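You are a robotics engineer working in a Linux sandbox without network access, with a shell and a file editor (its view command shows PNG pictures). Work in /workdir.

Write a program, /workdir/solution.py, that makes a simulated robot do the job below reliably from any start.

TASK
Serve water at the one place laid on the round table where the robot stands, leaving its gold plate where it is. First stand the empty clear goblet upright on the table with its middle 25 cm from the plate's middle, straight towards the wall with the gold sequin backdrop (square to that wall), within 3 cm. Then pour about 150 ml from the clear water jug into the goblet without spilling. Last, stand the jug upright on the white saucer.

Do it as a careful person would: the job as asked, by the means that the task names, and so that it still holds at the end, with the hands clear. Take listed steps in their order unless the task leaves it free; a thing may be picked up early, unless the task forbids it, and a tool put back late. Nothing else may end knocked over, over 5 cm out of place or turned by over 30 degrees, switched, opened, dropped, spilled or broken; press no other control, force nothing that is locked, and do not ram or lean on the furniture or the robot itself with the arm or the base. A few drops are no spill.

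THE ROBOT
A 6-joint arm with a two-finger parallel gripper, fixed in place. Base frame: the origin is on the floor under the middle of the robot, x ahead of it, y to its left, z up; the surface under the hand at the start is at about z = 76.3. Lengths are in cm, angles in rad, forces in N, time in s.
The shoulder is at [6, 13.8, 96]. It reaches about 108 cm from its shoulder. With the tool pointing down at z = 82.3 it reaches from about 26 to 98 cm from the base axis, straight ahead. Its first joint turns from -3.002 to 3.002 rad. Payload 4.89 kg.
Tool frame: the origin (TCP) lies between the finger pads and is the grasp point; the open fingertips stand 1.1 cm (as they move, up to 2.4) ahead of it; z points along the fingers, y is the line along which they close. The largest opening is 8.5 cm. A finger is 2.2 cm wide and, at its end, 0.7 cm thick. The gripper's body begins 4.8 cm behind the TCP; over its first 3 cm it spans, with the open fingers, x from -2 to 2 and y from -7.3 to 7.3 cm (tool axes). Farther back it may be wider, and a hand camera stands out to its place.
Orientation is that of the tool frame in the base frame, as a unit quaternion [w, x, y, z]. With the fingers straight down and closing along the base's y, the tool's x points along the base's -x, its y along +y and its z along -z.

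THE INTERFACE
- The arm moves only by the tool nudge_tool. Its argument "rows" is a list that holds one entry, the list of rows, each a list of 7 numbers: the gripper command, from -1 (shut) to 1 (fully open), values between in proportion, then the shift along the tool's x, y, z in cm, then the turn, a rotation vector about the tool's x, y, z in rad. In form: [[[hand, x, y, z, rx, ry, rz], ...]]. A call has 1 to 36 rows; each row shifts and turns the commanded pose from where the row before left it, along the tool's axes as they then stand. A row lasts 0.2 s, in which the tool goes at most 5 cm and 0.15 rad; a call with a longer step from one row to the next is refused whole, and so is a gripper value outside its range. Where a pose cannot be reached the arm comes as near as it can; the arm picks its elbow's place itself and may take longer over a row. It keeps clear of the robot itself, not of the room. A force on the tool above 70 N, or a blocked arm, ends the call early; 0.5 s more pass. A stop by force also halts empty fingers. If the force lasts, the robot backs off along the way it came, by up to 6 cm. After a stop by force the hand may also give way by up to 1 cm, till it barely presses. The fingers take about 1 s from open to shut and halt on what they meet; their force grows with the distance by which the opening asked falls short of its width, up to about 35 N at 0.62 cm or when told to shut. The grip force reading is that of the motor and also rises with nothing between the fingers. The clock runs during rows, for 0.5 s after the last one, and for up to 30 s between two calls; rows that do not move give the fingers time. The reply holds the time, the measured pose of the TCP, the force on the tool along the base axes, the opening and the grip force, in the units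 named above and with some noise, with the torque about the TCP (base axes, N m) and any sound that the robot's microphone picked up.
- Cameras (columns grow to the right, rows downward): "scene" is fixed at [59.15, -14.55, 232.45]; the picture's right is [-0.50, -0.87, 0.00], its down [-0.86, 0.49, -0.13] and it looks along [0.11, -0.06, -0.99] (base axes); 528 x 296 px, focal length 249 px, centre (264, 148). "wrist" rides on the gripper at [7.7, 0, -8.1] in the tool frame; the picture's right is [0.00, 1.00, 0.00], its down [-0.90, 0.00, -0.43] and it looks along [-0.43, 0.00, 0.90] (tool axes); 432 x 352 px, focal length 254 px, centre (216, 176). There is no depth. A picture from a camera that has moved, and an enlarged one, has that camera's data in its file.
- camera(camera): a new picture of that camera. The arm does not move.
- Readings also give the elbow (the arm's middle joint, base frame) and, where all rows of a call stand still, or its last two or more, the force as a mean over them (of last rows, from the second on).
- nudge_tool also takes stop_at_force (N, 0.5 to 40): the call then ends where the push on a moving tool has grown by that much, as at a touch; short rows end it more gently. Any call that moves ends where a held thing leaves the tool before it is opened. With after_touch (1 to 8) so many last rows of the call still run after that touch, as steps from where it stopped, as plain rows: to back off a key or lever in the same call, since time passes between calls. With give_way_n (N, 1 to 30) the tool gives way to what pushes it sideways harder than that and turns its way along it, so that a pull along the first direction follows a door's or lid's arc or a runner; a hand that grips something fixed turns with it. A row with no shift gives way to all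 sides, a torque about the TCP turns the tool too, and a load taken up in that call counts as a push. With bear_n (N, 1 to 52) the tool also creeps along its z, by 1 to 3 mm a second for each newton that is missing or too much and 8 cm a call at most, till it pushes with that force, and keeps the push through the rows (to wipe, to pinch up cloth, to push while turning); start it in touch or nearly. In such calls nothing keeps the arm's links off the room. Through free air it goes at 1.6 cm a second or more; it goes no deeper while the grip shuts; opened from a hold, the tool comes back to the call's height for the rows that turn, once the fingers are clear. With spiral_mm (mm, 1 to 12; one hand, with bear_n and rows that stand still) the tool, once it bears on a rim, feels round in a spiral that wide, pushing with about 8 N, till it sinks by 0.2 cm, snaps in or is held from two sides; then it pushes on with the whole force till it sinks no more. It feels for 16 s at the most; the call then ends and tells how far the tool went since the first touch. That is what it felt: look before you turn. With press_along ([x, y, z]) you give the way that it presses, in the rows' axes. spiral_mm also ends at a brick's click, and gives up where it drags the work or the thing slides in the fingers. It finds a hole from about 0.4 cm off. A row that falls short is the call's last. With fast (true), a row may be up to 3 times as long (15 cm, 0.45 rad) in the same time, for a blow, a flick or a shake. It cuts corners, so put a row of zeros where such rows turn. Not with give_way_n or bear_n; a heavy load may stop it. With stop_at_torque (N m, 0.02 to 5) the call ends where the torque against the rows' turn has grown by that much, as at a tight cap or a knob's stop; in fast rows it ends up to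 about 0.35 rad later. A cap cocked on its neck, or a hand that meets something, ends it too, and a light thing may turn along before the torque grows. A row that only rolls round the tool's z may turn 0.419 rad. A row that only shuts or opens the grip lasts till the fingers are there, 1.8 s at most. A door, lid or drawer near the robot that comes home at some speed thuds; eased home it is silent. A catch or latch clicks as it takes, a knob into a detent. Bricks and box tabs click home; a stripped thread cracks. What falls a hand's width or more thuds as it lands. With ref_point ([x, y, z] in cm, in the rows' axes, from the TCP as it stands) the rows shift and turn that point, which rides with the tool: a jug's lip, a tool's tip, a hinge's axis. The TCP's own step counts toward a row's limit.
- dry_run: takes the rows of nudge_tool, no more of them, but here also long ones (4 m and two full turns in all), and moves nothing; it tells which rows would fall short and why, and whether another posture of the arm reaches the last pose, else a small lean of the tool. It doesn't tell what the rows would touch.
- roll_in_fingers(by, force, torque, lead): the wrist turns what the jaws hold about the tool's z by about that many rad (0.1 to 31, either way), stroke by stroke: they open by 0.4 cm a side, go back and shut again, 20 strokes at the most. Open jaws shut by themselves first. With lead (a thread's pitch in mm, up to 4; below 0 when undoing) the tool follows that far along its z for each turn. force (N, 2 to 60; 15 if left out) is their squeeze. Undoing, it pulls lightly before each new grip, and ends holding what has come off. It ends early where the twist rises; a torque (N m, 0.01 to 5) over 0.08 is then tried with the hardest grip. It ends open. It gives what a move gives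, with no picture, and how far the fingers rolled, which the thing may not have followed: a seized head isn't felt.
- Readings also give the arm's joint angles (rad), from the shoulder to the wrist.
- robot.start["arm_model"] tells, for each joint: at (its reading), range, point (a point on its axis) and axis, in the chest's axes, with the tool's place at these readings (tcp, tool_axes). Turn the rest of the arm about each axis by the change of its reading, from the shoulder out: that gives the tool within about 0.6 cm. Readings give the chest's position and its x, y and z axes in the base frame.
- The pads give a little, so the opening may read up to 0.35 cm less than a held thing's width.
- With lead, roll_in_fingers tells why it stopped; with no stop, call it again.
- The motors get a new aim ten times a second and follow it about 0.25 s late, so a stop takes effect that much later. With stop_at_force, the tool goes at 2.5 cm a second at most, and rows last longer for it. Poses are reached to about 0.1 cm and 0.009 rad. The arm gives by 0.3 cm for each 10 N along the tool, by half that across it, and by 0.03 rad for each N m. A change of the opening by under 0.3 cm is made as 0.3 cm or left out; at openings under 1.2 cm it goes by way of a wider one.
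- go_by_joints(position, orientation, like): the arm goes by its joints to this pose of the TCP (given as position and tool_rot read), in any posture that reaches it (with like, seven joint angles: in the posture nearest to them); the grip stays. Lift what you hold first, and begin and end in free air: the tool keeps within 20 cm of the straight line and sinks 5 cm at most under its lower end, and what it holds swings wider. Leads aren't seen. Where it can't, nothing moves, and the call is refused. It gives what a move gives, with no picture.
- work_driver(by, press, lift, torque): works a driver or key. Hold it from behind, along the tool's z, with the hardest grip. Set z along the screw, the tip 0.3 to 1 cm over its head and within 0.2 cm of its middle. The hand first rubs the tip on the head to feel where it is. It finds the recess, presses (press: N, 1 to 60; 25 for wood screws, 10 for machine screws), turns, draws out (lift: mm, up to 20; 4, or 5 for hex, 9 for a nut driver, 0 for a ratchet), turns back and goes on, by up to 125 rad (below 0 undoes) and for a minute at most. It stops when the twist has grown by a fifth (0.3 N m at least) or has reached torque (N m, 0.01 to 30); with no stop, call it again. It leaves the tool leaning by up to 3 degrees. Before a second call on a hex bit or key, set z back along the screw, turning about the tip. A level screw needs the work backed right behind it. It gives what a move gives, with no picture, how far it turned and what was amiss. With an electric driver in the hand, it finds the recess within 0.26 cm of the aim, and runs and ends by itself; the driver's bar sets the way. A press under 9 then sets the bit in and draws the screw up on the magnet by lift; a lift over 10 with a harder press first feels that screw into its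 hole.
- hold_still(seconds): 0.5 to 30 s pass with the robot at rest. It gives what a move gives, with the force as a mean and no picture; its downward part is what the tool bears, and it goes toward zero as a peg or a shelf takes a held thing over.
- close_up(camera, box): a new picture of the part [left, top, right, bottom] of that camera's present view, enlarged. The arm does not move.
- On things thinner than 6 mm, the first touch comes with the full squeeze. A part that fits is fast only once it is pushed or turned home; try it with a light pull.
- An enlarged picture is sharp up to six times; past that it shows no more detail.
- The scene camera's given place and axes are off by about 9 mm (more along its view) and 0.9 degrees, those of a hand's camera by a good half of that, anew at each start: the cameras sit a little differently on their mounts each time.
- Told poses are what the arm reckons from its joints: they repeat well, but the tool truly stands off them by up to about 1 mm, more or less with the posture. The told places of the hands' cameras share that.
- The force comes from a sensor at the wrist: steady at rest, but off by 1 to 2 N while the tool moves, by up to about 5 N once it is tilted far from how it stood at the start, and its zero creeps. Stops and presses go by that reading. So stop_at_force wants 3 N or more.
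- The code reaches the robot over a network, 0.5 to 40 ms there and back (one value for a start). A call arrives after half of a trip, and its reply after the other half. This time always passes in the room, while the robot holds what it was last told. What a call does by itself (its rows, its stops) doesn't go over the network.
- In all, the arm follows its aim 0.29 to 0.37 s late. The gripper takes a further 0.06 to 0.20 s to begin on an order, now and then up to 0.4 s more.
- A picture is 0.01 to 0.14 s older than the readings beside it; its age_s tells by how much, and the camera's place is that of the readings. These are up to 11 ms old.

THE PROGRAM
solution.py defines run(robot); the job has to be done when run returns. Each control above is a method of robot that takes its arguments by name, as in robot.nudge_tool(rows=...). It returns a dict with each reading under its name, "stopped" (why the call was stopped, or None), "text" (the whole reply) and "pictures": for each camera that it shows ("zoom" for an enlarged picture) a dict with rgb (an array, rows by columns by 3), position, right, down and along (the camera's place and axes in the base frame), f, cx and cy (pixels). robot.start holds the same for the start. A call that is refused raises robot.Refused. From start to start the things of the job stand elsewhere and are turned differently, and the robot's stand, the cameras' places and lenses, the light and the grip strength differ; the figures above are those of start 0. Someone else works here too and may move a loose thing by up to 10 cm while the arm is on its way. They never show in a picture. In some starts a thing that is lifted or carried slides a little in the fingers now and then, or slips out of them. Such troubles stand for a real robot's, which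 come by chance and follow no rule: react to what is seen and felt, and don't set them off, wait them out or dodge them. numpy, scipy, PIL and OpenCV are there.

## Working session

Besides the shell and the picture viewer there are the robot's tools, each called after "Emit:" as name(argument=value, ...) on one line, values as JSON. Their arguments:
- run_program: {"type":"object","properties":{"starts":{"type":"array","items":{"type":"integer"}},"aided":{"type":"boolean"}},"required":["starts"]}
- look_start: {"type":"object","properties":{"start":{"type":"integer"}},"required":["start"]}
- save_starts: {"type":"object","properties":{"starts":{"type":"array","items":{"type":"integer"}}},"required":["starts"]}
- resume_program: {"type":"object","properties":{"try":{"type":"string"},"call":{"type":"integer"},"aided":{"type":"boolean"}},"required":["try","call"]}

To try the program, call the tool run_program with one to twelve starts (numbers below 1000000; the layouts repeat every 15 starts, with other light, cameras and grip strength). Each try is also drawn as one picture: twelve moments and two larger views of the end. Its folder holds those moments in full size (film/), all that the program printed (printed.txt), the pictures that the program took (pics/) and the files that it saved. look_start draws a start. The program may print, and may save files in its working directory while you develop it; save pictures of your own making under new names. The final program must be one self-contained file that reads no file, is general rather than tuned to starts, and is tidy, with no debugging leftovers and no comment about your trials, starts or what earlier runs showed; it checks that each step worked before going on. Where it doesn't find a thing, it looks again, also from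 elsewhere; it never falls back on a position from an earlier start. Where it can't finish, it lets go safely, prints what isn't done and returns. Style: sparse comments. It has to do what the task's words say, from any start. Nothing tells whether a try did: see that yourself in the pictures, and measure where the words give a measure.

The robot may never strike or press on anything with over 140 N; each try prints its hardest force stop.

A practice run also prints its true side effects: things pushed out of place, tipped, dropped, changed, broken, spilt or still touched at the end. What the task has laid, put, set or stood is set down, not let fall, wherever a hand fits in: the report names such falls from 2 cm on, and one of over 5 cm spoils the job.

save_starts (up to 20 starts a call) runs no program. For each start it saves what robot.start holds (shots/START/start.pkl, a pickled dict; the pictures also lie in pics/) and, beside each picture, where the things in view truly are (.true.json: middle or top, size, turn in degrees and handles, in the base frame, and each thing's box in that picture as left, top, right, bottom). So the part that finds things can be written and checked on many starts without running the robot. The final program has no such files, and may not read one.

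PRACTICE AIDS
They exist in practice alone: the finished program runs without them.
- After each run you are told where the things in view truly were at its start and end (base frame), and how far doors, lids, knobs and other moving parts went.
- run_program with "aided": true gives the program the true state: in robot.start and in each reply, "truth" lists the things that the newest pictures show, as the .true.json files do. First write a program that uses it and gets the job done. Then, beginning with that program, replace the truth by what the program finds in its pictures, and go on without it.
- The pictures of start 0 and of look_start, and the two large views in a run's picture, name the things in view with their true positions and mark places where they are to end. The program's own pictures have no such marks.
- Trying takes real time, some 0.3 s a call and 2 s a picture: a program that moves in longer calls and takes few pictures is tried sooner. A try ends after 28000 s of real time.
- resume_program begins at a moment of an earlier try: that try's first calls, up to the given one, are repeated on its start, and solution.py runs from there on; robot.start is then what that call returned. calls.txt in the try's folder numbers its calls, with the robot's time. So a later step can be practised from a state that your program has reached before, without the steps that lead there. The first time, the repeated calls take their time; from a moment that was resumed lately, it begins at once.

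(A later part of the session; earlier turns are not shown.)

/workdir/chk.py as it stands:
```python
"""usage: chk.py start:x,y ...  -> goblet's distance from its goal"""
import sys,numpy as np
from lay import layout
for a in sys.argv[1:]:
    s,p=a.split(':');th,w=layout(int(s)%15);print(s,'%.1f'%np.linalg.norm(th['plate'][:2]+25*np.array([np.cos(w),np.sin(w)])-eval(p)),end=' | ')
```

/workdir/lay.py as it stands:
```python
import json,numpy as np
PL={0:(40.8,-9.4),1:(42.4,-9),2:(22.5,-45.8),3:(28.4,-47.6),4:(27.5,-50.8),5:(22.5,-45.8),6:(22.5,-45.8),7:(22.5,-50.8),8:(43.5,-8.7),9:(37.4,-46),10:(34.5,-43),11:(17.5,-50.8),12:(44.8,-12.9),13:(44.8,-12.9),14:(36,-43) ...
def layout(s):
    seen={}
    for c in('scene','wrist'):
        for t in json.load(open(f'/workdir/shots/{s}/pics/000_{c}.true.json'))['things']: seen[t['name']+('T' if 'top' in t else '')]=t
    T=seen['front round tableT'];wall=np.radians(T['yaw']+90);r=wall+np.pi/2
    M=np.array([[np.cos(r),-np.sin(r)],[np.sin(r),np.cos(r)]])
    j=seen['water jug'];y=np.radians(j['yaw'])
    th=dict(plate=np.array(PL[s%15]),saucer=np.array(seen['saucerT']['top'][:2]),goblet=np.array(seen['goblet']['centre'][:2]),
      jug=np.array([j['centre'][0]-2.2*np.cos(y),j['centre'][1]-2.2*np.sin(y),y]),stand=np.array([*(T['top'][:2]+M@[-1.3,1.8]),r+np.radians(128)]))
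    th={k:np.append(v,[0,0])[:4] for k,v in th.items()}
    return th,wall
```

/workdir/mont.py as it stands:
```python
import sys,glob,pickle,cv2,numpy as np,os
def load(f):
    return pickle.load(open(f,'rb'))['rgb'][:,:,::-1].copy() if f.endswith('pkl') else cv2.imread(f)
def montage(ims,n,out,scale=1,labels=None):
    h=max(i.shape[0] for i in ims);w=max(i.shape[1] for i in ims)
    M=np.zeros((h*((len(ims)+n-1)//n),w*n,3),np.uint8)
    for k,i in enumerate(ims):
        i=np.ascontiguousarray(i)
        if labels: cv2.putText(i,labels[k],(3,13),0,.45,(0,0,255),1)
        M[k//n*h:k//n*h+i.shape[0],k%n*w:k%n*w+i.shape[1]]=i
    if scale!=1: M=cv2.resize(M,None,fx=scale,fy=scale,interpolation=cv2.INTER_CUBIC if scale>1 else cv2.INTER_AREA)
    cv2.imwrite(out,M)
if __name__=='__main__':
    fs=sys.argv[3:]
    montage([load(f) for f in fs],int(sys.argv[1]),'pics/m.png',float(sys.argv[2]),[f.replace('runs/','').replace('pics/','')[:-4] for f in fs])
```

Emit:
run_program(starts=[72,73,74,75,76,77,78,79,80,81,82,83])

```text
start 72: the program ran to its end; ended at 399 s after 292 calls; force stops 0; side effects: none; picture: runs/041_start72/film.png
truly, at the start (base frame, cm): goblet middle [77.8, -17.0, 83.7], turned -135.0 degrees; front round table top [95.5, -38.9, 76.3], turned -135.0 degrees; water jug middle [80.2, 17.8, 86.8], turned -33.0 degrees; saucer top [55.6, 14.5, 76.9], turned 123.0 degrees; fork middle [33.0, -39.7, 77.1], turned 12.0 degrees
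truly, at the end (base frame, cm): goblet middle [62.7, -30.3, 83.7], turned -134.0 degrees; front round table top [95.5, -38.9, 76.3], turned -135.0 degrees; water jug middle [54.4, 12.7, 88.1], turned -120.0 degrees; fork middle [33.0, -39.7, 77.1], turned 12.0 degrees
truly, parts that move: flat-topped stand chandelier turns from -35 (shut) to 35 (open) degrees: 0 at the start, 0 to 0 on the way, 0 at the end
About 156 ml served.

start 73: the program ran to its end; ended at 377 s after 281 calls; force stops 0; side effects: none; picture: runs/041_start73/film.png
truly, at the start (base frame, cm): goblet middle [77.8, -17.0, 83.7], turned -135.0 degrees; front round table top [95.5, -38.9, 76.3], turned -135.0 degrees; water jug middle [81.6, 3.2, 86.8], turned -45.0 degrees; saucer top [62.7, 19.4, 76.9], turned -58.0 degrees; saucer middle [62.7, 19.4, 77.3], turned -58.0 degrees
truly, at the end (base frame, cm): goblet middle [62.5, -30.6, 83.7], turned -135.0 degrees; front round table top [95.5, -38.9, 76.3], turned -135.0 degrees; water jug middle [60.8, 17.6, 88.1], turned -133.0 degrees; saucer middle [62.6, 19.4, 77.3], turned -58.0 degrees
truly, parts that move: flat-topped stand chandelier turns from -35 (shut) to 35 (open) degrees: 0 at the start, 0 to 0 on the way, 0 at the end
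About 166 ml served.

start 74: the program ran to its end; ended at 351 s after 267 calls; force stops 0; side effects: none; picture: runs/041_start74/film.png
truly, at the start (base frame, cm): goblet middle [48.0, -72.0, 83.7], turned 180.0 degrees; front round table top [45.0, -100.0, 76.3], turned 180.0 degrees; water jug middle [65.0, -60.4, 86.8], turned -90.0 degrees; saucer top [65.6, -36.9, 76.9], turned 91.0 degrees
truly, at the end (base frame, cm): goblet middle [34.1, -67.3, 83.7], turned 179.0 degrees; front round table top [45.0, -100.0, 76.3], turned 180.0 degrees; water jug middle [64.8, -39.1, 88.1], turned -110.0 degrees
truly, parts that move: flat-topped stand chandelier turns from -35 (shut) to 35 (open) degrees: 0 at the start, 0 to 0 on the way, 0 at the end
About 146 ml served.

start 75: the program ran to its end; ended at 386 s after 301 calls; force stops 0; side effects: none; picture: runs/041_start75/film.png
truly, at the start (base frame, cm): goblet middle [74.3, -20.5, 83.7], turned -135.0 degrees; front round table top [91.9, -42.4, 76.3], turned -135.0 degrees; water jug middle [78.1, -0.3, 86.8], turned -45.0 degrees; saucer top [54.9, 13.9, 76.9], turned 41.0 degrees; saucer middle [54.9, 13.9, 77.3], turned 41.0 degrees
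truly, at the end (base frame, cm): goblet middle [58.7, -26.9, 83.7], turned -135.0 degrees; front round table top [91.9, -42.4, 76.3], turned -135.0 degrees; water jug middle [55.7, 11.7, 88.1], turned -68.0 degrees; saucer top [54.8, 14.0, 76.9], turned 42.0 degrees; saucer middle [54.8, 14.0, 77.3], turned 42.0 degrees
truly, parts that move: flat-topped stand chandelier turns from -35 (shut) to 35 (open) degrees: 0 at the start, 0 to 0 on the way, 0 at the end
About 146 ml served.

start 76: the program ran to its end; ended at 339 s after 269 calls; force stops 0; side effects: none; picture: runs/041_start76/film.png
truly, at the start (base frame, cm): goblet middle [77.8, -17.0, 83.7], turned -135.0 degrees; front round table top [95.5, -38.9, 76.3], turned -135.0 degrees; water jug middle [81.2, 15.3, 86.8], turned 38.0 degrees; saucer top [58.0, 12.7, 76.9], turned -135.0 degrees; saucer middle [58.0, 12.7, 77.3], turned -135.0 degrees; charger plate middle [42.4, -9.0, 77.2], turned -135.0 degrees
truly, at the end (base frame, cm): goblet middle [61.0, -26.7, 83.7], turned -127.0 degrees; front round table top [95.5, -38.9, 76.3], turned -135.0 degrees; water jug middle [60.2, 13.6, 88.0], turned 22.0 degrees; saucer middle [58.0, 12.8, 77.3], turned -135.0 degrees; charger plate middle [42.4, -9.0, 77.2], turned -135.0 degrees
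truly, parts that move: flat-topped stand chandelier turns from -35 (shut) to 35 (open) degrees: 0 at the start, 0 to 0 on the way, 0 at the end
About 166 ml served.

start 77: the program ran to its end; ended at 370 s after 283 calls; force stops 0; side effects: none; picture: runs/041_start77/film.png
truly, at the start (base frame, cm): goblet middle [43.0, -72.0, 83.7], turned 180.0 degrees; front round table top [40.0, -100.0, 76.3], turned 180.0 degrees; water jug middle [51.4, -51.9, 86.8], turned 178.0 degrees; saucer top [60.1, -34.1, 76.9], turned -2.0 degrees
truly, at the end (base frame, cm): goblet middle [22.4, -70.8, 83.7], turned 153.0 degrees; front round table top [40.0, -100.0, 76.3], turned 180.0 degrees; water jug middle [59.3, -31.9, 88.1], turned 115.0 degrees
truly, parts that move: flat-topped stand chandelier turns from -35 (shut) to 35 (open) degrees: 0 at the start, 0 to 0 on the way, 0 at the end
About 152 ml served.

start 78: the program ran to its end; ended at 390 s after 283 calls; force stops 0; side effects: none; picture: runs/041_start78/film.png
truly, at the start (base frame, cm): goblet middle [48.0, -77.0, 83.7], turned 180.0 degrees; front round table top [45.0, -105.0, 76.3], turned 180.0 degrees; water jug middle [63.9, -58.0, 86.8], turned -171.0 degrees; saucer top [64.0, -40.7, 76.9], turned -88.0 degrees; charger plate middle [28.4, -47.6, 77.2], turned 180.0 degrees; fork middle [0.2, -61.4, 77.1], turned -33.0 degrees
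truly, at the end (base frame, cm): goblet middle [28.4, -72.6, 83.7], turned -180.0 degrees; front round table top [45.0, -105.0, 76.3], turned 180.0 degrees; water jug middle [61.5, -41.4, 88.1], turned -163.0 degrees; charger plate middle [28.4, -47.6, 77.2], turned 180.0 degrees; fork middle [0.2, -61.4, 77.1], turned -33.0 degrees
truly, parts that move: flat-topped stand chandelier turns from -35 (shut) to 35 (open) degrees: 0 at the start, 0 to 0 on the way, 0 at the end
About 142 ml served.

start 79: the program ran to its end; ended at 369 s after 285 calls; force stops 0; side effects: none; picture: runs/041_start79/film.png
truly, at the start (base frame, cm): goblet middle [48.0, -77.0, 83.7], turned 180.0 degrees; front round table top [45.0, -105.0, 76.3], turned 180.0 degrees; water jug middle [76.1, -56.3, 86.8], turned 3.0 degrees; saucer top [55.8, -39.9, 76.9], turned 71.0 degrees; charger plate middle [27.5, -50.8, 77.2], turned -180.0 degrees
truly, at the end (base frame, cm): goblet middle [27.7, -75.9, 83.7], turned 178.0 degrees; front round table top [45.0, -105.0, 76.3], turned 180.0 degrees; water jug middle [57.8, -38.8, 88.1], turned 25.0 degrees; charger plate middle [27.5, -50.8, 77.2], turned -180.0 degrees
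truly, parts that move: flat-topped stand chandelier turns from -35 (shut) to 35 (open) degrees: 0 at the start, 0 to 0 on the way, 0 at the end
About 148 ml served.

start 80: the program ran to its end; ended at 348 s after 265 calls; force stops 0; side effects: none; picture: runs/041_start80/film.png
truly, at the start (base frame, cm): goblet middle [43.0, -72.0, 83.7], turned 180.0 degrees; front round table top [40.0, -100.0, 76.3], turned 180.0 degrees; water jug middle [68.7, -49.4, 86.8], turned 104.0 degrees; saucer top [50.5, -34.1, 76.9], turned -95.0 degrees
truly, at the end (base frame, cm): goblet middle [22.0, -70.8, 83.7], turned 177.0 degrees; front round table top [40.0, -100.0, 76.3], turned 180.0 degrees; water jug middle [51.9, -32.4, 88.0], turned 46.0 degrees
About 154 ml served.

start 81: the program ran to its end; ended at 378 s after 285 calls; force stops 0; side effects: none; picture: runs/041_start81/film.png
truly, at the start (base frame, cm): goblet middle [43.0, -72.0, 83.7], turned 180.0 degrees; front round table top [40.0, -100.0, 76.3], turned 180.0 degrees; water jug middle [69.5, -47.6, 86.8], turned 7.0 degrees; saucer top [50.4, -31.5, 76.9], turned -94.0 degrees; fork middle [-4.8, -56.4, 77.1], turned -33.0 degrees
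truly, at the end (base frame, cm): goblet middle [22.7, -71.0, 83.7], turned 172.0 degrees; front round table top [40.0, -100.0, 76.3], turned 180.0 degrees; water jug middle [52.5, -30.4, 88.1], turned 24.0 degrees; fork middle [-4.8, -56.4, 77.1], turned -33.0 degrees
truly, parts that move: flat-topped stand chandelier turns from -35 (shut) to 35 (open) degrees: 0 at the start, 0 to 0 on the way, 0 at the end
About 147 ml served.

start 82: the program ran to its end; ended at 383 s after 290 calls; force stops 0; side effects: none; picture: runs/041_start82/film.png
truly, at the start (base frame, cm): goblet middle [43.0, -77.0, 83.7], turned 180.0 degrees; front round table top [40.0, -105.0, 76.3], turned 180.0 degrees; water jug middle [51.5, -52.7, 86.8], turned -24.0 degrees; saucer top [72.1, -46.0, 76.9], turned 86.0 degrees
truly, at the end (base frame, cm): goblet middle [23.0, -75.9, 83.7], turned 171.0 degrees; front round table top [40.0, -105.0, 76.3], turned 180.0 degrees; water jug middle [74.1, -44.9, 88.1], turned 27.0 degrees
truly, parts that move: flat-topped stand chandelier turns from -35 (shut) to 35 (open) degrees: 0 at the start, 0 to 0 on the way, 0 at the end
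Trouble: the jug is not to be seen in its place
About 161 ml served.

start 83: the program ran to its end; ended at 378 s after 279 calls; force stops 0; side effects: none; picture: runs/041_start83/film.png
truly, at the start (base frame, cm): goblet middle [77.8, -17.0, 83.7], turned -135.0 degrees; front round table top [95.5, -38.9, 76.3], turned -135.0 degrees; water jug middle [81.6, 3.3, 86.8], turned -45.0 degrees; saucer top [67.5, 21.6, 76.9], turned -128.0 degrees
truly, at the end (base frame, cm): goblet middle [61.5, -26.0, 83.7], turned -135.0 degrees; front round table top [95.5, -38.9, 76.3], turned -135.0 degrees; water jug middle [66.7, 19.0, 88.2], turned -103.0 degrees
truly, parts that move: flat-topped stand chandelier turns from -35 (shut) to 35 (open) degrees: 0 at the start, 0 to 0 on the way, 0 at the end
About 161 ml served.
```

```bash
cd /workdir && python3 chk.py 72:62.7,-30.3 73:62.5,-30.6 74:34.1,-67.3 75:58.7,-26.9 76:61,-26.7 77:22.4,-70.8 78:28.4,-72.6 79:27.7,-75.9 80:22,-70.8 81:22.7,-71 82:23,-75.9 83:61.5,-26; echo; grep -h "inspect plate" runs/0{37,39,40}_start14/log.txt | head -3; grep -h survey runs/0{37,39,40}_start14/log.txt; grep -l "charger" shots/{14,29,44}/pics/*.true.json; grep -h -o '"name": "[a-z -]*"' shots/14/pics/*.true.json | sort -u
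```

```text
72 0.4 | 73 0.0 | 74 2.0 | 75 0.3 | 76 0.9 | 77 0.1 | 78 0.0 | 79 0.2 | 80 0.5 | 81 0.3 | 82 0.5 | 83 0.5 | 
[16 t=26] inspect plate [ 34.28 -42.19   0.     0.  ] err [ 34.28 -42.19   0.     0.  ]
[233 t=302] inspect plate [ 34.4  -42.15   0.     0.  ] err [ 34.4  -42.15   0.     0.  ]
[16 t=26] inspect plate [ 34.24 -42.18   0.     0.  ] err [ 34.24 -42.18   0.     0.  ]
[12 t=20] survey -89.0 [ 34.29 -42.19   0.     0.  ] [ 0.02 -0.1   0.  ] [-0.03 -0.07  0.  ] [-0.01  0.05 -0.06]
[12 t=19] survey -89.1 [ 34.32 -42.15   0.     0.  ] [ 0.04 -0.06  0.  ] [-0.02 -0.03  0.  ] [-0.01  0.08 -0.16]
[12 t=19] survey -88.8 [ 34.3 -42.2   0.    0. ] [ 0.01 -0.1   0.  ] [-0.04 -0.08  0.  ] [-0.03  0.05 -0.32]
"name": "front round table"
"name": "goblet"
"name": "saucer"
"name": "water jug"
grep: shots/29/pics/*.true.json: No such file or directory
grep: shots/44/pics/*.true.json: No such file or directory
```

View /workdir/runs/041_start74/film.png

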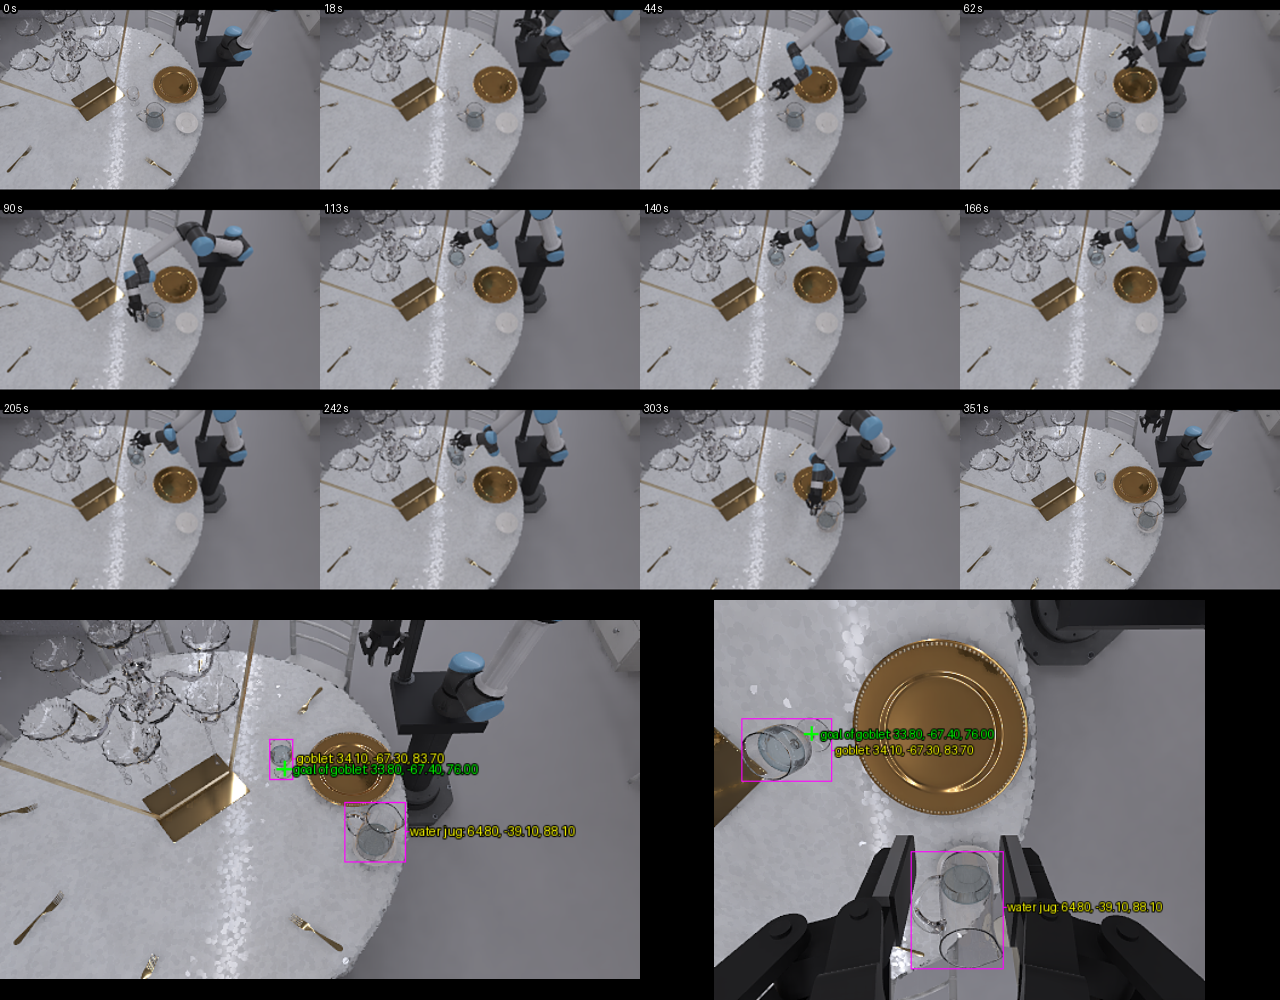

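Emit:
run_program(starts=[84,85,86,1007,2011,3004,40012,50017,600003,700013,800021,900005])

```text
start 84: the program ran to its end; ended at 370 s after 289 calls; force stops 0; side effects: none; picture: runs/042_start84/film.png
truly, at the start (base frame, cm): goblet middle [48.0, -77.0, 83.7], turned 180.0 degrees; front round table top [45.0, -105.0, 76.3], turned 180.0 degrees; water jug middle [65.0, -65.4, 86.8], turned -90.0 degrees; saucer top [66.6, -42.4, 76.9], turned -127.0 degrees
truly, at the end (base frame, cm): goblet middle [38.1, -71.1, 83.7], turned -179.0 degrees; front round table top [45.0, -105.0, 76.3], turned 180.0 degrees; water jug middle [65.5, -44.3, 88.1], turned -111.0 degrees
truly, parts that move: flat-topped stand chandelier turns from -35 (shut) to 35 (open) degrees: 0 at the start, 0 to 0 on the way, 0 at the end
About 137 ml served.

start 85: the program ran to its end; ended at 387 s after 288 calls; force stops 0; side effects: none; picture: runs/042_start85/film.png
truly, at the start (base frame, cm): goblet middle [43.0, -72.0, 83.7], turned 180.0 degrees; water jug middle [60.0, -60.4, 86.8], turned -90.0 degrees; saucer top [63.4, -36.4, 76.9], turned 72.0 degrees
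truly, at the end (base frame, cm): goblet middle [35.4, -68.1, 83.7], turned -171.0 degrees; water jug middle [61.5, -37.4, 88.0], turned -150.0 degrees
truly, parts that move: flat-topped stand chandelier turns from -35 (shut) to 35 (open) degrees: 0 at the start, 0 to 0 on the way, 0 at the end
About 146 ml served.

start 86: the program ran to its end; ended at 365 s after 283 calls; force stops 0; side effects: none; picture: runs/042_start86/film.png
truly, at the start (base frame, cm): goblet middle [38.0, -77.0, 83.7], turned 180.0 degrees; front round table top [35.0, -105.0, 76.3], turned 180.0 degrees; water jug middle [60.0, -55.3, 86.8], turned 92.0 degrees; saucer top [44.7, -45.9, 76.9], turned 1.0 degrees
truly, at the end (base frame, cm): goblet middle [17.7, -75.9, 83.7], turned 164.0 degrees; front round table top [35.0, -105.0, 76.3], turned 180.0 degrees; water jug middle [46.9, -44.8, 88.1], turned 24.0 degrees
truly, parts that move: flat-topped stand chandelier turns from -35 (shut) to 35 (open) degrees: 0 at the start, 0 to 0 on the way, 0 at the end
About 153 ml served.

start 1007: the program ran to its end; ended at 383 s after 280 calls; force stops 0; side effects: none; picture: runs/042_start1007/film.png
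truly, at the start (base frame, cm): goblet middle [43.0, -72.0, 83.7], turned 180.0 degrees; front round table top [40.0, -100.0, 76.3], turned 180.0 degrees; water jug middle [51.4, -51.9, 86.8], turned 178.0 degrees; saucer top [60.1, -34.1, 76.9], turned -2.0 degrees
truly, at the end (base frame, cm): goblet middle [22.3, -71.1, 83.7], turned 156.0 degrees; front round table top [40.0, -100.0, 76.3], turned 180.0 degrees; water jug middle [59.1, -32.5, 88.1], turned 121.0 degrees
truly, parts that move: flat-topped stand chandelier turns from -35 (shut) to 35 (open) degrees: 0 at the start, 0 to 0 on the way, 0 at the end
About 158 ml served.

start 2011: the program ran to its end; ended at 1149 s after 892 calls; force stops 0; side effects: spilled 93 ml or g; something was spilt; picture: runs/042_start2011/film.png
truly, at the start (base frame, cm): goblet middle [77.8, -17.0, 83.7], turned -135.0 degrees; front round table top [95.5, -38.9, 76.3], turned -135.0 degrees; water jug middle [81.2, 15.3, 86.8], turned 38.0 degrees; saucer top [58.0, 12.7, 76.9], turned -135.0 degrees
truly, at the end (base frame, cm): goblet middle [60.3, -26.7, 83.7], turned -135.0 degrees; front round table top [95.5, -38.9, 76.3], turned -135.0 degrees; water jug middle [58.2, 14.3, 88.1], turned 68.0 degrees
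truly, parts that move: flat-topped stand chandelier turns from -35 (shut) to 35 (open) degrees: 0 at the start, 0 to 0 on the way, 0 at the end
Trouble: there is too little water in the goblet
Trouble: the jug is not to be seen in its place
Trouble: the saucer has been moved
Trouble: there is too little water in the goblet
About 141 ml served.

start 3004: the program ran to its end; ended at 363 s after 284 calls; force stops 0; side effects: none; picture: runs/042_start3004/film.png
truly, at the start (base frame, cm): goblet middle [48.0, -77.0, 83.7], turned 180.0 degrees; front round table top [45.0, -105.0, 76.3], turned 180.0 degrees; water jug middle [76.1, -56.3, 86.8], turned 3.0 degrees; saucer top [55.8, -39.9, 76.9], turned 71.0 degrees; charger plate middle [27.5, -50.8, 77.2], turned -180.0 degrees; fork middle [0.2, -61.4, 77.1], turned -33.0 degrees
truly, at the end (base frame, cm): goblet middle [27.7, -76.1, 83.7], turned 173.0 degrees; front round table top [45.0, -105.0, 76.3], turned 180.0 degrees; water jug middle [58.0, -38.9, 88.1], turned 20.0 degrees; charger plate middle [27.5, -50.8, 77.2], turned -180.0 degrees; fork middle [0.2, -61.4, 77.1], turned -33.0 degrees
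truly, parts that move: flat-topped stand chandelier turns from -35 (shut) to 35 (open) degrees: 0 at the start, 0 to 0 on the way, 0 at the end
About 160 ml served.

start 40012: the program ran to its end; ended at 397 s after 301 calls; force stops 0; side effects: none; picture: runs/042_start40012/film.png
truly, at the start (base frame, cm): goblet middle [43.0, -77.0, 83.7], turned 180.0 degrees; front round table top [40.0, -105.0, 76.3], turned 180.0 degrees; water jug middle [51.5, -52.7, 86.8], turned -24.0 degrees; saucer top [72.1, -46.0, 76.9], turned 86.0 degrees; fork middle [-4.8, -61.4, 77.1], turned -33.0 degrees
truly, at the end (base frame, cm): goblet middle [22.7, -76.0, 83.7], turned 172.0 degrees; front round table top [40.0, -105.0, 76.3], turned 180.0 degrees; water jug middle [74.2, -45.1, 88.1], turned 22.0 degrees; fork middle [-4.8, -61.4, 77.1], turned -33.0 degrees
truly, parts that move: flat-topped stand chandelier turns from -35 (shut) to 35 (open) degrees: 0 at the start, 0 to 0 on the way, 0 at the end
Trouble: the jug is not to be seen in its place
About 148 ml served.

start 50017: the program ran to its end; ended at 364 s after 281 calls; force stops 0; side effects: none; picture: runs/042_start50017/film.png
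truly, at the start (base frame, cm): goblet middle [43.0, -77.0, 83.7], turned 180.0 degrees; water jug middle [51.5, -52.7, 86.8], turned -24.0 degrees; saucer top [72.1, -46.0, 76.9], turned 86.0 degrees; charger plate middle [22.5, -50.8, 77.2], turned -180.0 degrees
truly, at the end (base frame, cm): goblet middle [22.8, -75.9, 83.7], turned 172.0 degrees; water jug middle [74.1, -45.0, 88.0], turned 26.0 degrees; charger plate middle [22.5, -50.8, 77.2], turned -180.0 degrees
truly, parts that move: flat-topped stand chandelier turns from -35 (shut) to 35 (open) degrees: 0 at the start, 0 to 0 on the way, 0 at the end
About 163 ml served.

start 600003: the program ran to its end; ended at 357 s after 265 calls; force stops 0; side effects: none; picture: runs/042_start600003/film.png
truly, at the start (base frame, cm): goblet middle [48.0, -77.0, 83.7], turned 180.0 degrees; front round table top [45.0, -105.0, 76.3], turned 180.0 degrees; water jug middle [63.9, -58.0, 86.8], turned -171.0 degrees; saucer top [64.0, -40.7, 76.9], turned -88.0 degrees
truly, at the end (base frame, cm): goblet middle [28.5, -72.7, 83.7], turned -179.0 degrees; front round table top [45.0, -105.0, 76.3], turned 180.0 degrees; water jug middle [61.4, -41.0, 88.1], turned -167.0 degrees
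About 147 ml served.

start 700013: the program ran to its end; ended at 384 s after 298 calls; force stops 0; side effects: none; picture: runs/042_start700013/film.png
truly, at the start (base frame, cm): goblet middle [77.8, -17.0, 83.7], turned -135.0 degrees; front round table top [95.5, -38.9, 76.3], turned -135.0 degrees; water jug middle [81.6, 3.2, 86.8], turned -45.0 degrees; saucer top [67.5, 21.6, 76.9], turned -128.0 degrees; charger plate middle [43.5, -8.7, 77.2], turned -135.0 degrees
truly, at the end (base frame, cm): goblet middle [61.3, -26.4, 83.7], turned -136.0 degrees; front round table top [95.5, -38.9, 76.3], turned -135.0 degrees; water jug middle [68.6, 19.6, 88.1], turned -61.0 degrees; charger plate middle [43.5, -8.7, 77.2], turned -135.0 degrees
truly, parts that move: flat-topped stand chandelier turns from -35 (shut) to 35 (open) degrees: 0 at the start, 0 to 0 on the way, 0 at the end
About 151 ml served.

start 800021: the program ran to its end; ended at 359 s after 271 calls; force stops 0; side effects: none; picture: runs/042_start800021/film.png
truly, at the start (base frame, cm): goblet middle [38.0, -77.0, 83.7], turned 180.0 degrees; front round table top [35.0, -105.0, 76.3], turned 180.0 degrees; water jug middle [60.0, -55.3, 86.8], turned 92.0 degrees; saucer top [44.7, -45.9, 76.9], turned 1.0 degrees
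truly, at the end (base frame, cm): goblet middle [17.6, -75.9, 83.7], turned 168.0 degrees; front round table top [35.0, -105.0, 76.3], turned 180.0 degrees; water jug middle [46.8, -45.0, 88.0], turned 20.0 degrees
truly, parts that move: flat-topped stand chandelier turns from -35 (shut) to 35 (open) degrees: 0 at the start, 0 to 0 on the way, 0 at the end
About 156 ml served.

start 900005: the program ran to its end; ended at 365 s after 284 calls; force stops 0; side effects: none; picture: runs/042_start900005/film.png
truly, at the start (base frame, cm): goblet middle [43.0, -72.0, 83.7], turned 180.0 degrees; front round table top [40.0, -100.0, 76.3], turned 180.0 degrees; water jug middle [68.7, -49.4, 86.8], turned 104.0 degrees; saucer top [50.5, -34.1, 76.9], turned -95.0 degrees
truly, at the end (base frame, cm): goblet middle [22.9, -71.1, 83.7], turned 170.0 degrees; front round table top [40.0, -100.0, 76.3], turned 180.0 degrees; water jug middle [52.1, -32.4, 88.1], turned 45.0 degrees
truly, parts that move: flat-topped stand chandelier turns from -35 (shut) to 35 (open) degrees: 0 at the start, 0 to 0 on the way, 0 at the end
About 145 ml served.
```

```bash
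cd /workdir && ls runs/042_start2011 && cat runs/042_start2011/printed.txt && cat runs/042_start2011/calls.txt | head -300 && ls runs/042_start2011/pics | head -200
```

```text
calls.txt
film
film.png
pics
printed.txt
solution.py
Trouble: there is too little water in the goblet
Trouble: the jug is not to be seen in its place
Trouble: the saucer has been moved
Trouble: there is too little water in the goblet
About 141 ml served.
1 5.1 s nudge_tool
2 6.6 s go_by_joints
3 9.9 s nudge_tool
4 10.9 s hold_still
5 10.9 s camera
6 13.8 s nudge_tool
7 14.8 s hold_still
8 14.8 s camera
9 18.1 s nudge_tool
10 19.1 s hold_still
11 19.1 s camera
12 19.1 s close_up
13 23.0 s nudge_tool
14 24.5 s go_by_joints
15 27.4 s nudge_tool
16 28.4 s hold_still
17 28.4 s camera
18 28.4 s close_up
19 32.0 s nudge_tool
20 33.0 s hold_still
21 33.0 s camera
22 33.0 s close_up
23 35.2 s nudge_tool
24 36.8 s go_by_joints
25 39.9 s nudge_tool
26 40.9 s hold_still
27 40.9 s camera
28 40.9 s close_up
29 44.6 s nudge_tool
30 44.6 s camera
31 44.6 s close_up
32 48.4 s nudge_tool
33 50.0 s nudge_tool
34 51.8 s nudge_tool
35 52.8 s hold_still
36 56.7 s nudge_tool
37 57.7 s hold_still
38 63.3 s nudge_tool
39 64.8 s nudge_tool
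40 67.7 s nudge_tool
41 69.7 s nudge_tool
42 70.7 s hold_still
43 70.7 s camera
44 70.7 s close_up
45 74.5 s nudge_tool
46 75.5 s hold_still
47 75.5 s camera
48 75.6 s close_up
49 78.6 s nudge_tool
50 79.6 s hold_still
51 79.6 s camera
52 79.6 s close_up
53 83.6 s nudge_tool
54 85.1 s go_by_joints
55 92.3 s nudge_tool
56 93.3 s hold_still
57 93.3 s camera
58 93.3 s close_up
59 96.7 s nudge_tool
60 96.7 s camera
61 96.7 s close_up
62 100.2 s nudge_tool
63 102.1 s nudge_tool
64 108.4 s nudge_tool
65 109.4 s hold_still
66 109.4 s close_up
67 111.2 s nudge_tool
68 112.2 s hold_still
69 112.2 s close_up
70 112.3 s camera
71 112.3 s close_up
72 117.4 s nudge_tool
73 118.4 s hold_still
74 118.4 s close_up
75 118.5 s camera
76 118.5 s close_up
77 119.7 s hold_still
78 120.7 s hold_still
79 121.7 s hold_still
80 122.7 s hold_still
81 123.7 s hold_still
82 124.7 s hold_still
83 125.8 s hold_still
84 127.0 s nudge_tool
85 128.1 s hold_still
86 129.1 s hold_still
87 130.1 s hold_still
88 131.1 s hold_still
89 132.1 s hold_still
90 133.1 s hold_still
91 134.1 s hold_still
92 135.4 s nudge_tool
93 136.4 s hold_still
94 137.4 s hold_still
95 138.4 s hold_still
96 139.4 s hold_still
97 140.4 s hold_still
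98 141.4 s hold_still
99 142.4 s hold_still
100 143.7 s nudge_tool
101 144.7 s hold_still
102 145.7 s hold_still
103 146.7 s hold_still
104 147.8 s hold_still
105 148.8 s hold_still
106 149.8 s hold_still
107 150.8 s hold_still
108 152.1 s nudge_tool
109 153.1 s hold_still
110 154.1 s hold_still
111 155.1 s hold_still
112 156.1 s hold_still
113 157.1 s hold_still
114 158.1 s hold_still
115 159.1 s hold_still
116 160.4 s nudge_tool
117 161.4 s hold_still
118 162.4 s hold_still
119 163.4 s hold_still
120 164.4 s hold_still
121 165.4 s hold_still
122 166.4 s hold_still
123 167.4 s hold_still
124 168.4 s hold_still
125 168.4 s close_up
126 169.9 s nudge_tool
127 170.9 s hold_still
128 171.9 s hold_still
129 172.9 s hold_still
130 173.9 s hold_still
131 174.9 s hold_still
132 175.9 s hold_still
133 176.9 s hold_still
134 178.2 s nudge_tool
135 179.2 s hold_still
136 180.2 s hold_still
137 181.2 s hold_still
138 182.2 s hold_still
139 183.2 s hold_still
140 184.2 s hold_still
141 185.2 s hold_still
142 186.2 s hold_still
143 187.5 s nudge_tool
144 188.5 s hold_still
145 189.6 s hold_still
146 190.6 s hold_still
147 191.6 s hold_still
148 192.6 s hold_still
149 193.6 s hold_still
150 194.6 s hold_still
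151 195.9 s nudge_tool
152 196.9 s hold_still
153 197.9 s hold_still
154 198.9 s hold_still
155 199.9 s hold_still
156 200.9 s hold_still
157 201.9 s hold_still
158 202.9 s hold_still
159 204.2 s nudge_tool
160 205.2 s hold_still
161 206.2 s hold_still
162 207.2 s hold_still
163 208.2 s hold_still
164 209.2 s hold_still
165 210.2 s hold_still
166 211.3 s hold_still
167 212.3 s hold_still
168 212.3 s close_up
169 213.7 s nudge_tool
170 214.7 s hold_still
171 215.7 s hold_still
172 216.7 s hold_still
173 217.7 s hold_still
174 218.7 s hold_still
175 219.7 s hold_still
176 220.8 s hold_still
177 222.1 s nudge_tool
178 223.1 s hold_still
179 224.1 s hold_still
180 225.1 s hold_still
181 226.1 s hold_still
182 227.1 s hold_still
183 228.1 s hold_still
184 229.1 s hold_still
185 230.4 s nudge_tool
186 231.4 s hold_still
187 232.4 s hold_still
188 233.4 s hold_still
189 234.5 s hold_still
190 235.5 s hold_still
191 236.5 s hold_still
192 237.5 s hold_still
193 238.8 s nudge_tool
194 239.8 s hold_still
195 240.8 s hold_still
196 241.8 s hold_still
197 242.8 s hold_still
198 243.8 s hold_still
199 244.8 s hold_still
200 245.8 s hold_still
201 247.1 s nudge_tool
202 248.1 s hold_still
203 249.2 s hold_still
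204 250.2 s hold_still
205 251.2 s hold_still
206 252.2 s hold_still
207 253.2 s hold_still
208 254.2 s hold_still
209 255.2 s hold_still
210 255.2 s close_up
211 256.6 s nudge_tool
212 257.6 s hold_still
213 258.6 s hold_still
214 259.6 s hold_still
215 260.6 s hold_still
216 261.6 s hold_still
217 262.6 s hold_still
218 263.6 s hold_still
219 265.0 s nudge_tool
220 266.0 s hold_still
221 267.0 s hold_still
222 268.0 s hold_still
223 269.0 s hold_still
224 270.0 s hold_still
225 271.0 s hold_still
226 272.0 s hold_still
227 273.3 s nudge_tool
228 274.3 s hold_still
229 275.3 s hold_still
230 276.3 s hold_still
231 277.3 s hold_still
232 278.3 s hold_still
233 279.3 s hold_still
234 280.3 s hold_still
235 281.3 s hold_still
236 282.6 s nudge_tool
237 283.6 s hold_still
238 284.6 s hold_still
239 285.6 s hold_still
240 286.6 s hold_still
241 287.6 s hold_still
242 288.6 s hold_still
243 289.7 s hold_still
244 290.7 s hold_still
245 292.0 s nudge_tool
246 293.0 s hold_still
247 294.0 s hold_still
248 295.0 s hold_still
249 296.0 s hold_still
250 297.0 s hold_still
251 298.0 s hold_still
252 299.0 s hold_still
253 300.0 s hold_still
254 301.3 s nudge_tool
255 302.3 s hold_still
256 303.3 s hold_still
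257 304.9 s nudge_tool
258 307.4 s hold_still
259 312.0 s nudge_tool
260 313.0 s hold_still
261 313.0 s close_up
262 317.8 s nudge_tool
263 318.8 s hold_still
264 318.8 s close_up
265 319.0 s camera
266 319.0 s close_up
267 321.9 s nudge_tool
268 322.9 s hold_still
269 322.9 s close_up
270 323.1 s camera
271 323.1 s close_up
272 331.2 s nudge_tool
273 332.5 s nudge_tool
274 333.5 s hold_still
275 335.0 s nudge_tool
276 337.6 s nudge_tool
277 340.1 s nudge_tool
278 342.8 s nudge_tool
279 343.8 s hold_still
280 343.8 s camera
281 343.8 s close_up
282 347.1 s nudge_tool
283 348.1 s hold_still
284 348.1 s camera
285 348.1 s close_up
286 351.9 s nudge_tool
287 352.9 s hold_still
288 352.9 s camera
289 352.9 s close_up
290 362.0 s nudge_tool
291 363.0 s hold_still
292 363.0 s camera
293 365.9 s nudge_tool
294 366.9 s hold_still
295 366.9 s camera
296 369.9 s nudge_tool
297 370.9 s hold_still
298 370.9 s camera
299 370.9 s close_up
300 374.5 s nudge_tool
000_scene.json
000_scene.png
000_wrist.json
000_wrist.png
007_wrist.json
007_wrist.png
010_wrist.json
010_wrist.png
014_wrist.json
014_wrist.png
015_zoom.json
015_zoom.png
021_wrist.json
021_wrist.png
022_zoom.json
022_zoom.png
026_wrist.json
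026_wrist.png
027_zoom.json
027_zoom.png
033_wrist.json
033_wrist.png
034_zoom.json
034_zoom.png
036_wrist.json
036_wrist.png
037_zoom.json
037_zoom.png
053_wrist.json
053_wrist.png
054_zoom.json
054_zoom.png
058_wrist.json
058_wrist.png
059_zoom.json
059_zoom.png
062_wrist.json
062_wrist.png
063_zoom.json
063_zoom.png
070_wrist.json
070_wrist.png
071_zoom.json
071_zoom.png
073_wrist.json
073_wrist.png
074_zoom.json
074_zoom.png
081_zoom.json
081_zoom.png
084_zoom.json
084_zoom.png
085_wrist.json
085_wrist.png
086_zoom.json
086_zoom.png
090_zoom.json
090_zoom.png
091_wrist.json
091_wrist.png
092_zoom.json
092_zoom.png
147_zoom.json
147_zoom.png
194_zoom.json
194_zoom.png
240_zoom.json
240_zoom.png
295_zoom.json
295_zoom.png
298_zoom.json
298_zoom.png
299_wrist.json
299_wrist.png
300_zoom.json
300_zoom.png
303_zoom.json
303_zoom.png
304_wrist.json
304_wrist.png
305_zoom.json
305_zoom.png
315_wrist.json
315_wrist.png
316_zoom.json
316_zoom.png
319_wrist.json
319_wrist.png
320_zoom.json
320_zoom.png
324_wrist.json
324_wrist.png
325_zoom.json
325_zoom.png
328_wrist.json
328_wrist.png
331_wrist.json
331_wrist.png
335_wrist.json
335_wrist.png
336_zoom.json
336_zoom.png
339_wrist.json
339_wrist.png
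340_zoom.json
340_zoom.png
343_wrist.json
343_wrist.png
344_zoom.json
344_zoom.png
349_wrist.json
349_wrist.png
350_zoom.json
350_zoom.png
354_wrist.json
354_wrist.png
355_zoom.json
355_zoom.png
358_wrist.json
358_wrist.png
359_zoom.json
359_zoom.png
363_wrist.json
363_wrist.png
364_zoom.json
364_zoom.png
367_wrist.json
367_wrist.png
368_zoom.json
368_zoom.png
370_wrist.json
370_wrist.png
371_zoom.json
371_zoom.png
377_zoom.json
377_zoom.png
380_zoom.json
380_zoom.png
381_wrist.json
381_wrist.png
382_zoom.json
382_zoom.png
385_zoom.json
385_zoom.png
386_wrist.json
386_wrist.png
387_zoom.json
387_zoom.png
438_zoom.json
438_zoom.png
482_zoom.json
482_zoom.png
525_zoom.json
525_zoom.png
578_zoom.json
578_zoom.png
581_zoom.json
581_zoom.png
582_wrist.json
582_wrist.png
583_zoom.json
583_zoom.png
586_zoom.json
586_zoom.png
590_zoom.json
590_zoom.png
599_wrist.json
599_wrist.png
600_zoom.json
600_zoom.png
603_wrist.json
603_wrist.png
604_zoom.json
604_zoom.png
607_wrist.json
607_wrist.png
608_zoom.json
608_zoom.png
610_wrist.json
610_wrist.png
611_zoom.json
611_zoom.png
617_zoom.json
617_zoom.png
620_zoom.json
620_zoom.png
621_wrist.json
621_wrist.png
622_zoom.json
622_zoom.png
625_zoom.json
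625_zoom.png
626_wrist.json
626_wrist.png
627_zoom.json
627_zoom.png
636_wrist.json
636_wrist.png
637_zoom.json
637_zoom.png
```

View /workdir/runs/042_start2011/film.png

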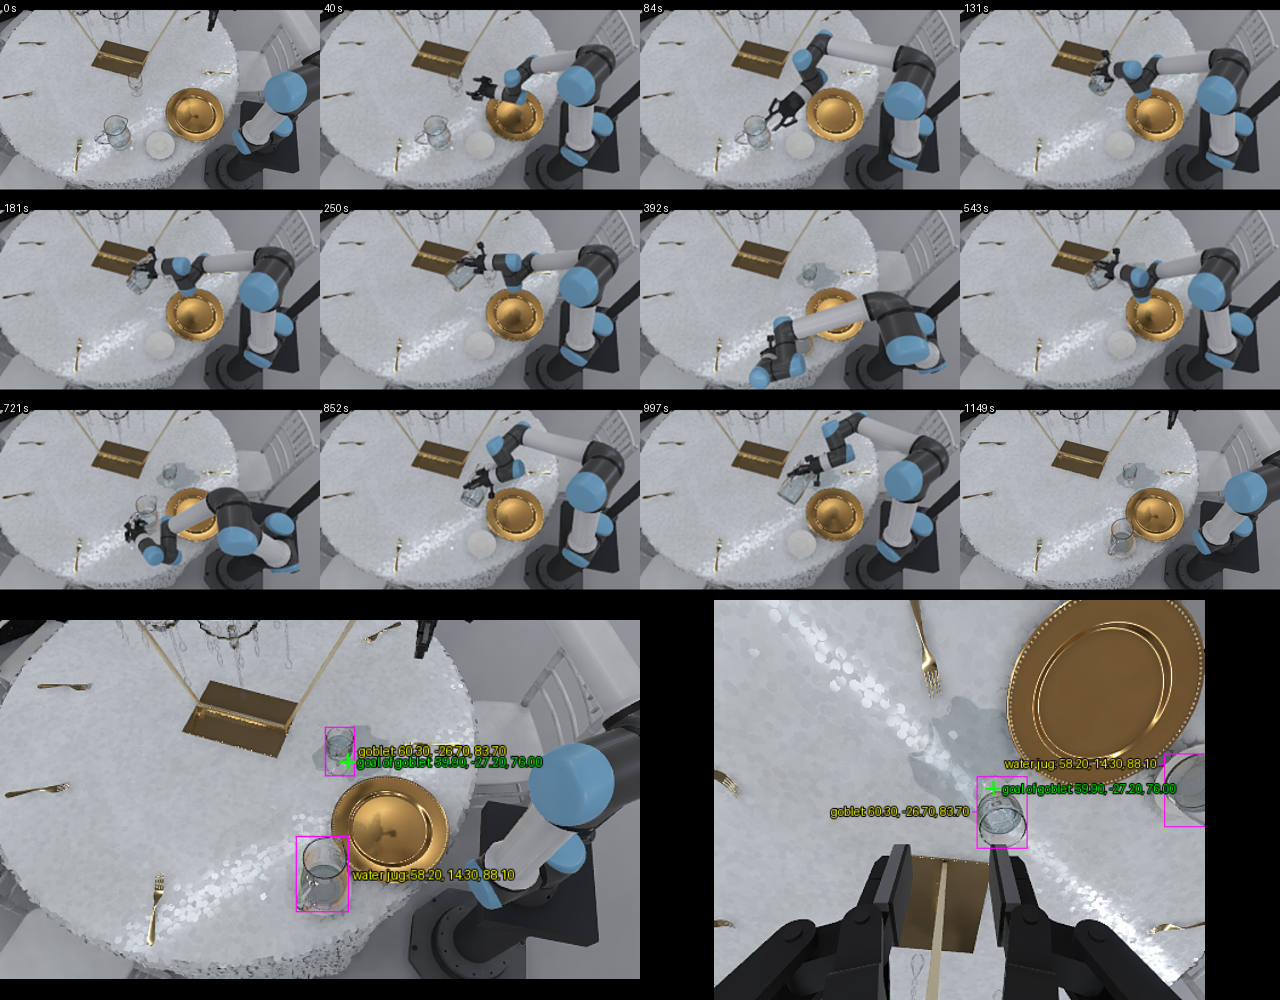

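```bash
cd /workdir && R=runs/042_start2011 && ls $R/film && python3 mont.py 4 1 $R/pics/073_wrist.png $R/pics/081_zoom.png $R/pics/084_zoom.png $R/pics/090_zoom.png $R/pics/091_wrist.png $R/pics/147_zoom.png $R/pics/194_zoom.png $R/pics/240_zoom.png $R/pics/295_zoom.png $R/pics/298_zoom.png $R/pics/299_wrist.png $R/pics/303_zoom.png; wc -l src/*.py
```

```text
00_0s.png
01_40s.png
02_84s.png
03_131s.png
04_181s.png
05_250s.png
06_392s.png
07_543s.png
08_721s.png
09_852s.png
10_997s.png
11_1149s.png
  198 src/a_core.py
   24 src/b_things.py
  296 src/c_plan.py
  112 src/d_arm.py
  104 src/dev.py
  105 src/e_view.py
   56 src/f_outline.py
   95 src/g_fit.py
  140 src/h_eyes.py
   67 src/i_water.py
  389 src/j_job.py
   32 src/x1.py
   35 src/x10.py
   10 src/x11.py
    7 src/x12.py
    6 src/x13.py
   12 src/x14.py
   17 src/x2.py
   26 src/x3.py
   29 src/x4.py
   17 src/x5.py
   13 src/x6.py
    9 src/x7.py
    7 src/x8.py
   11 src/x9.py
 1817 total
```

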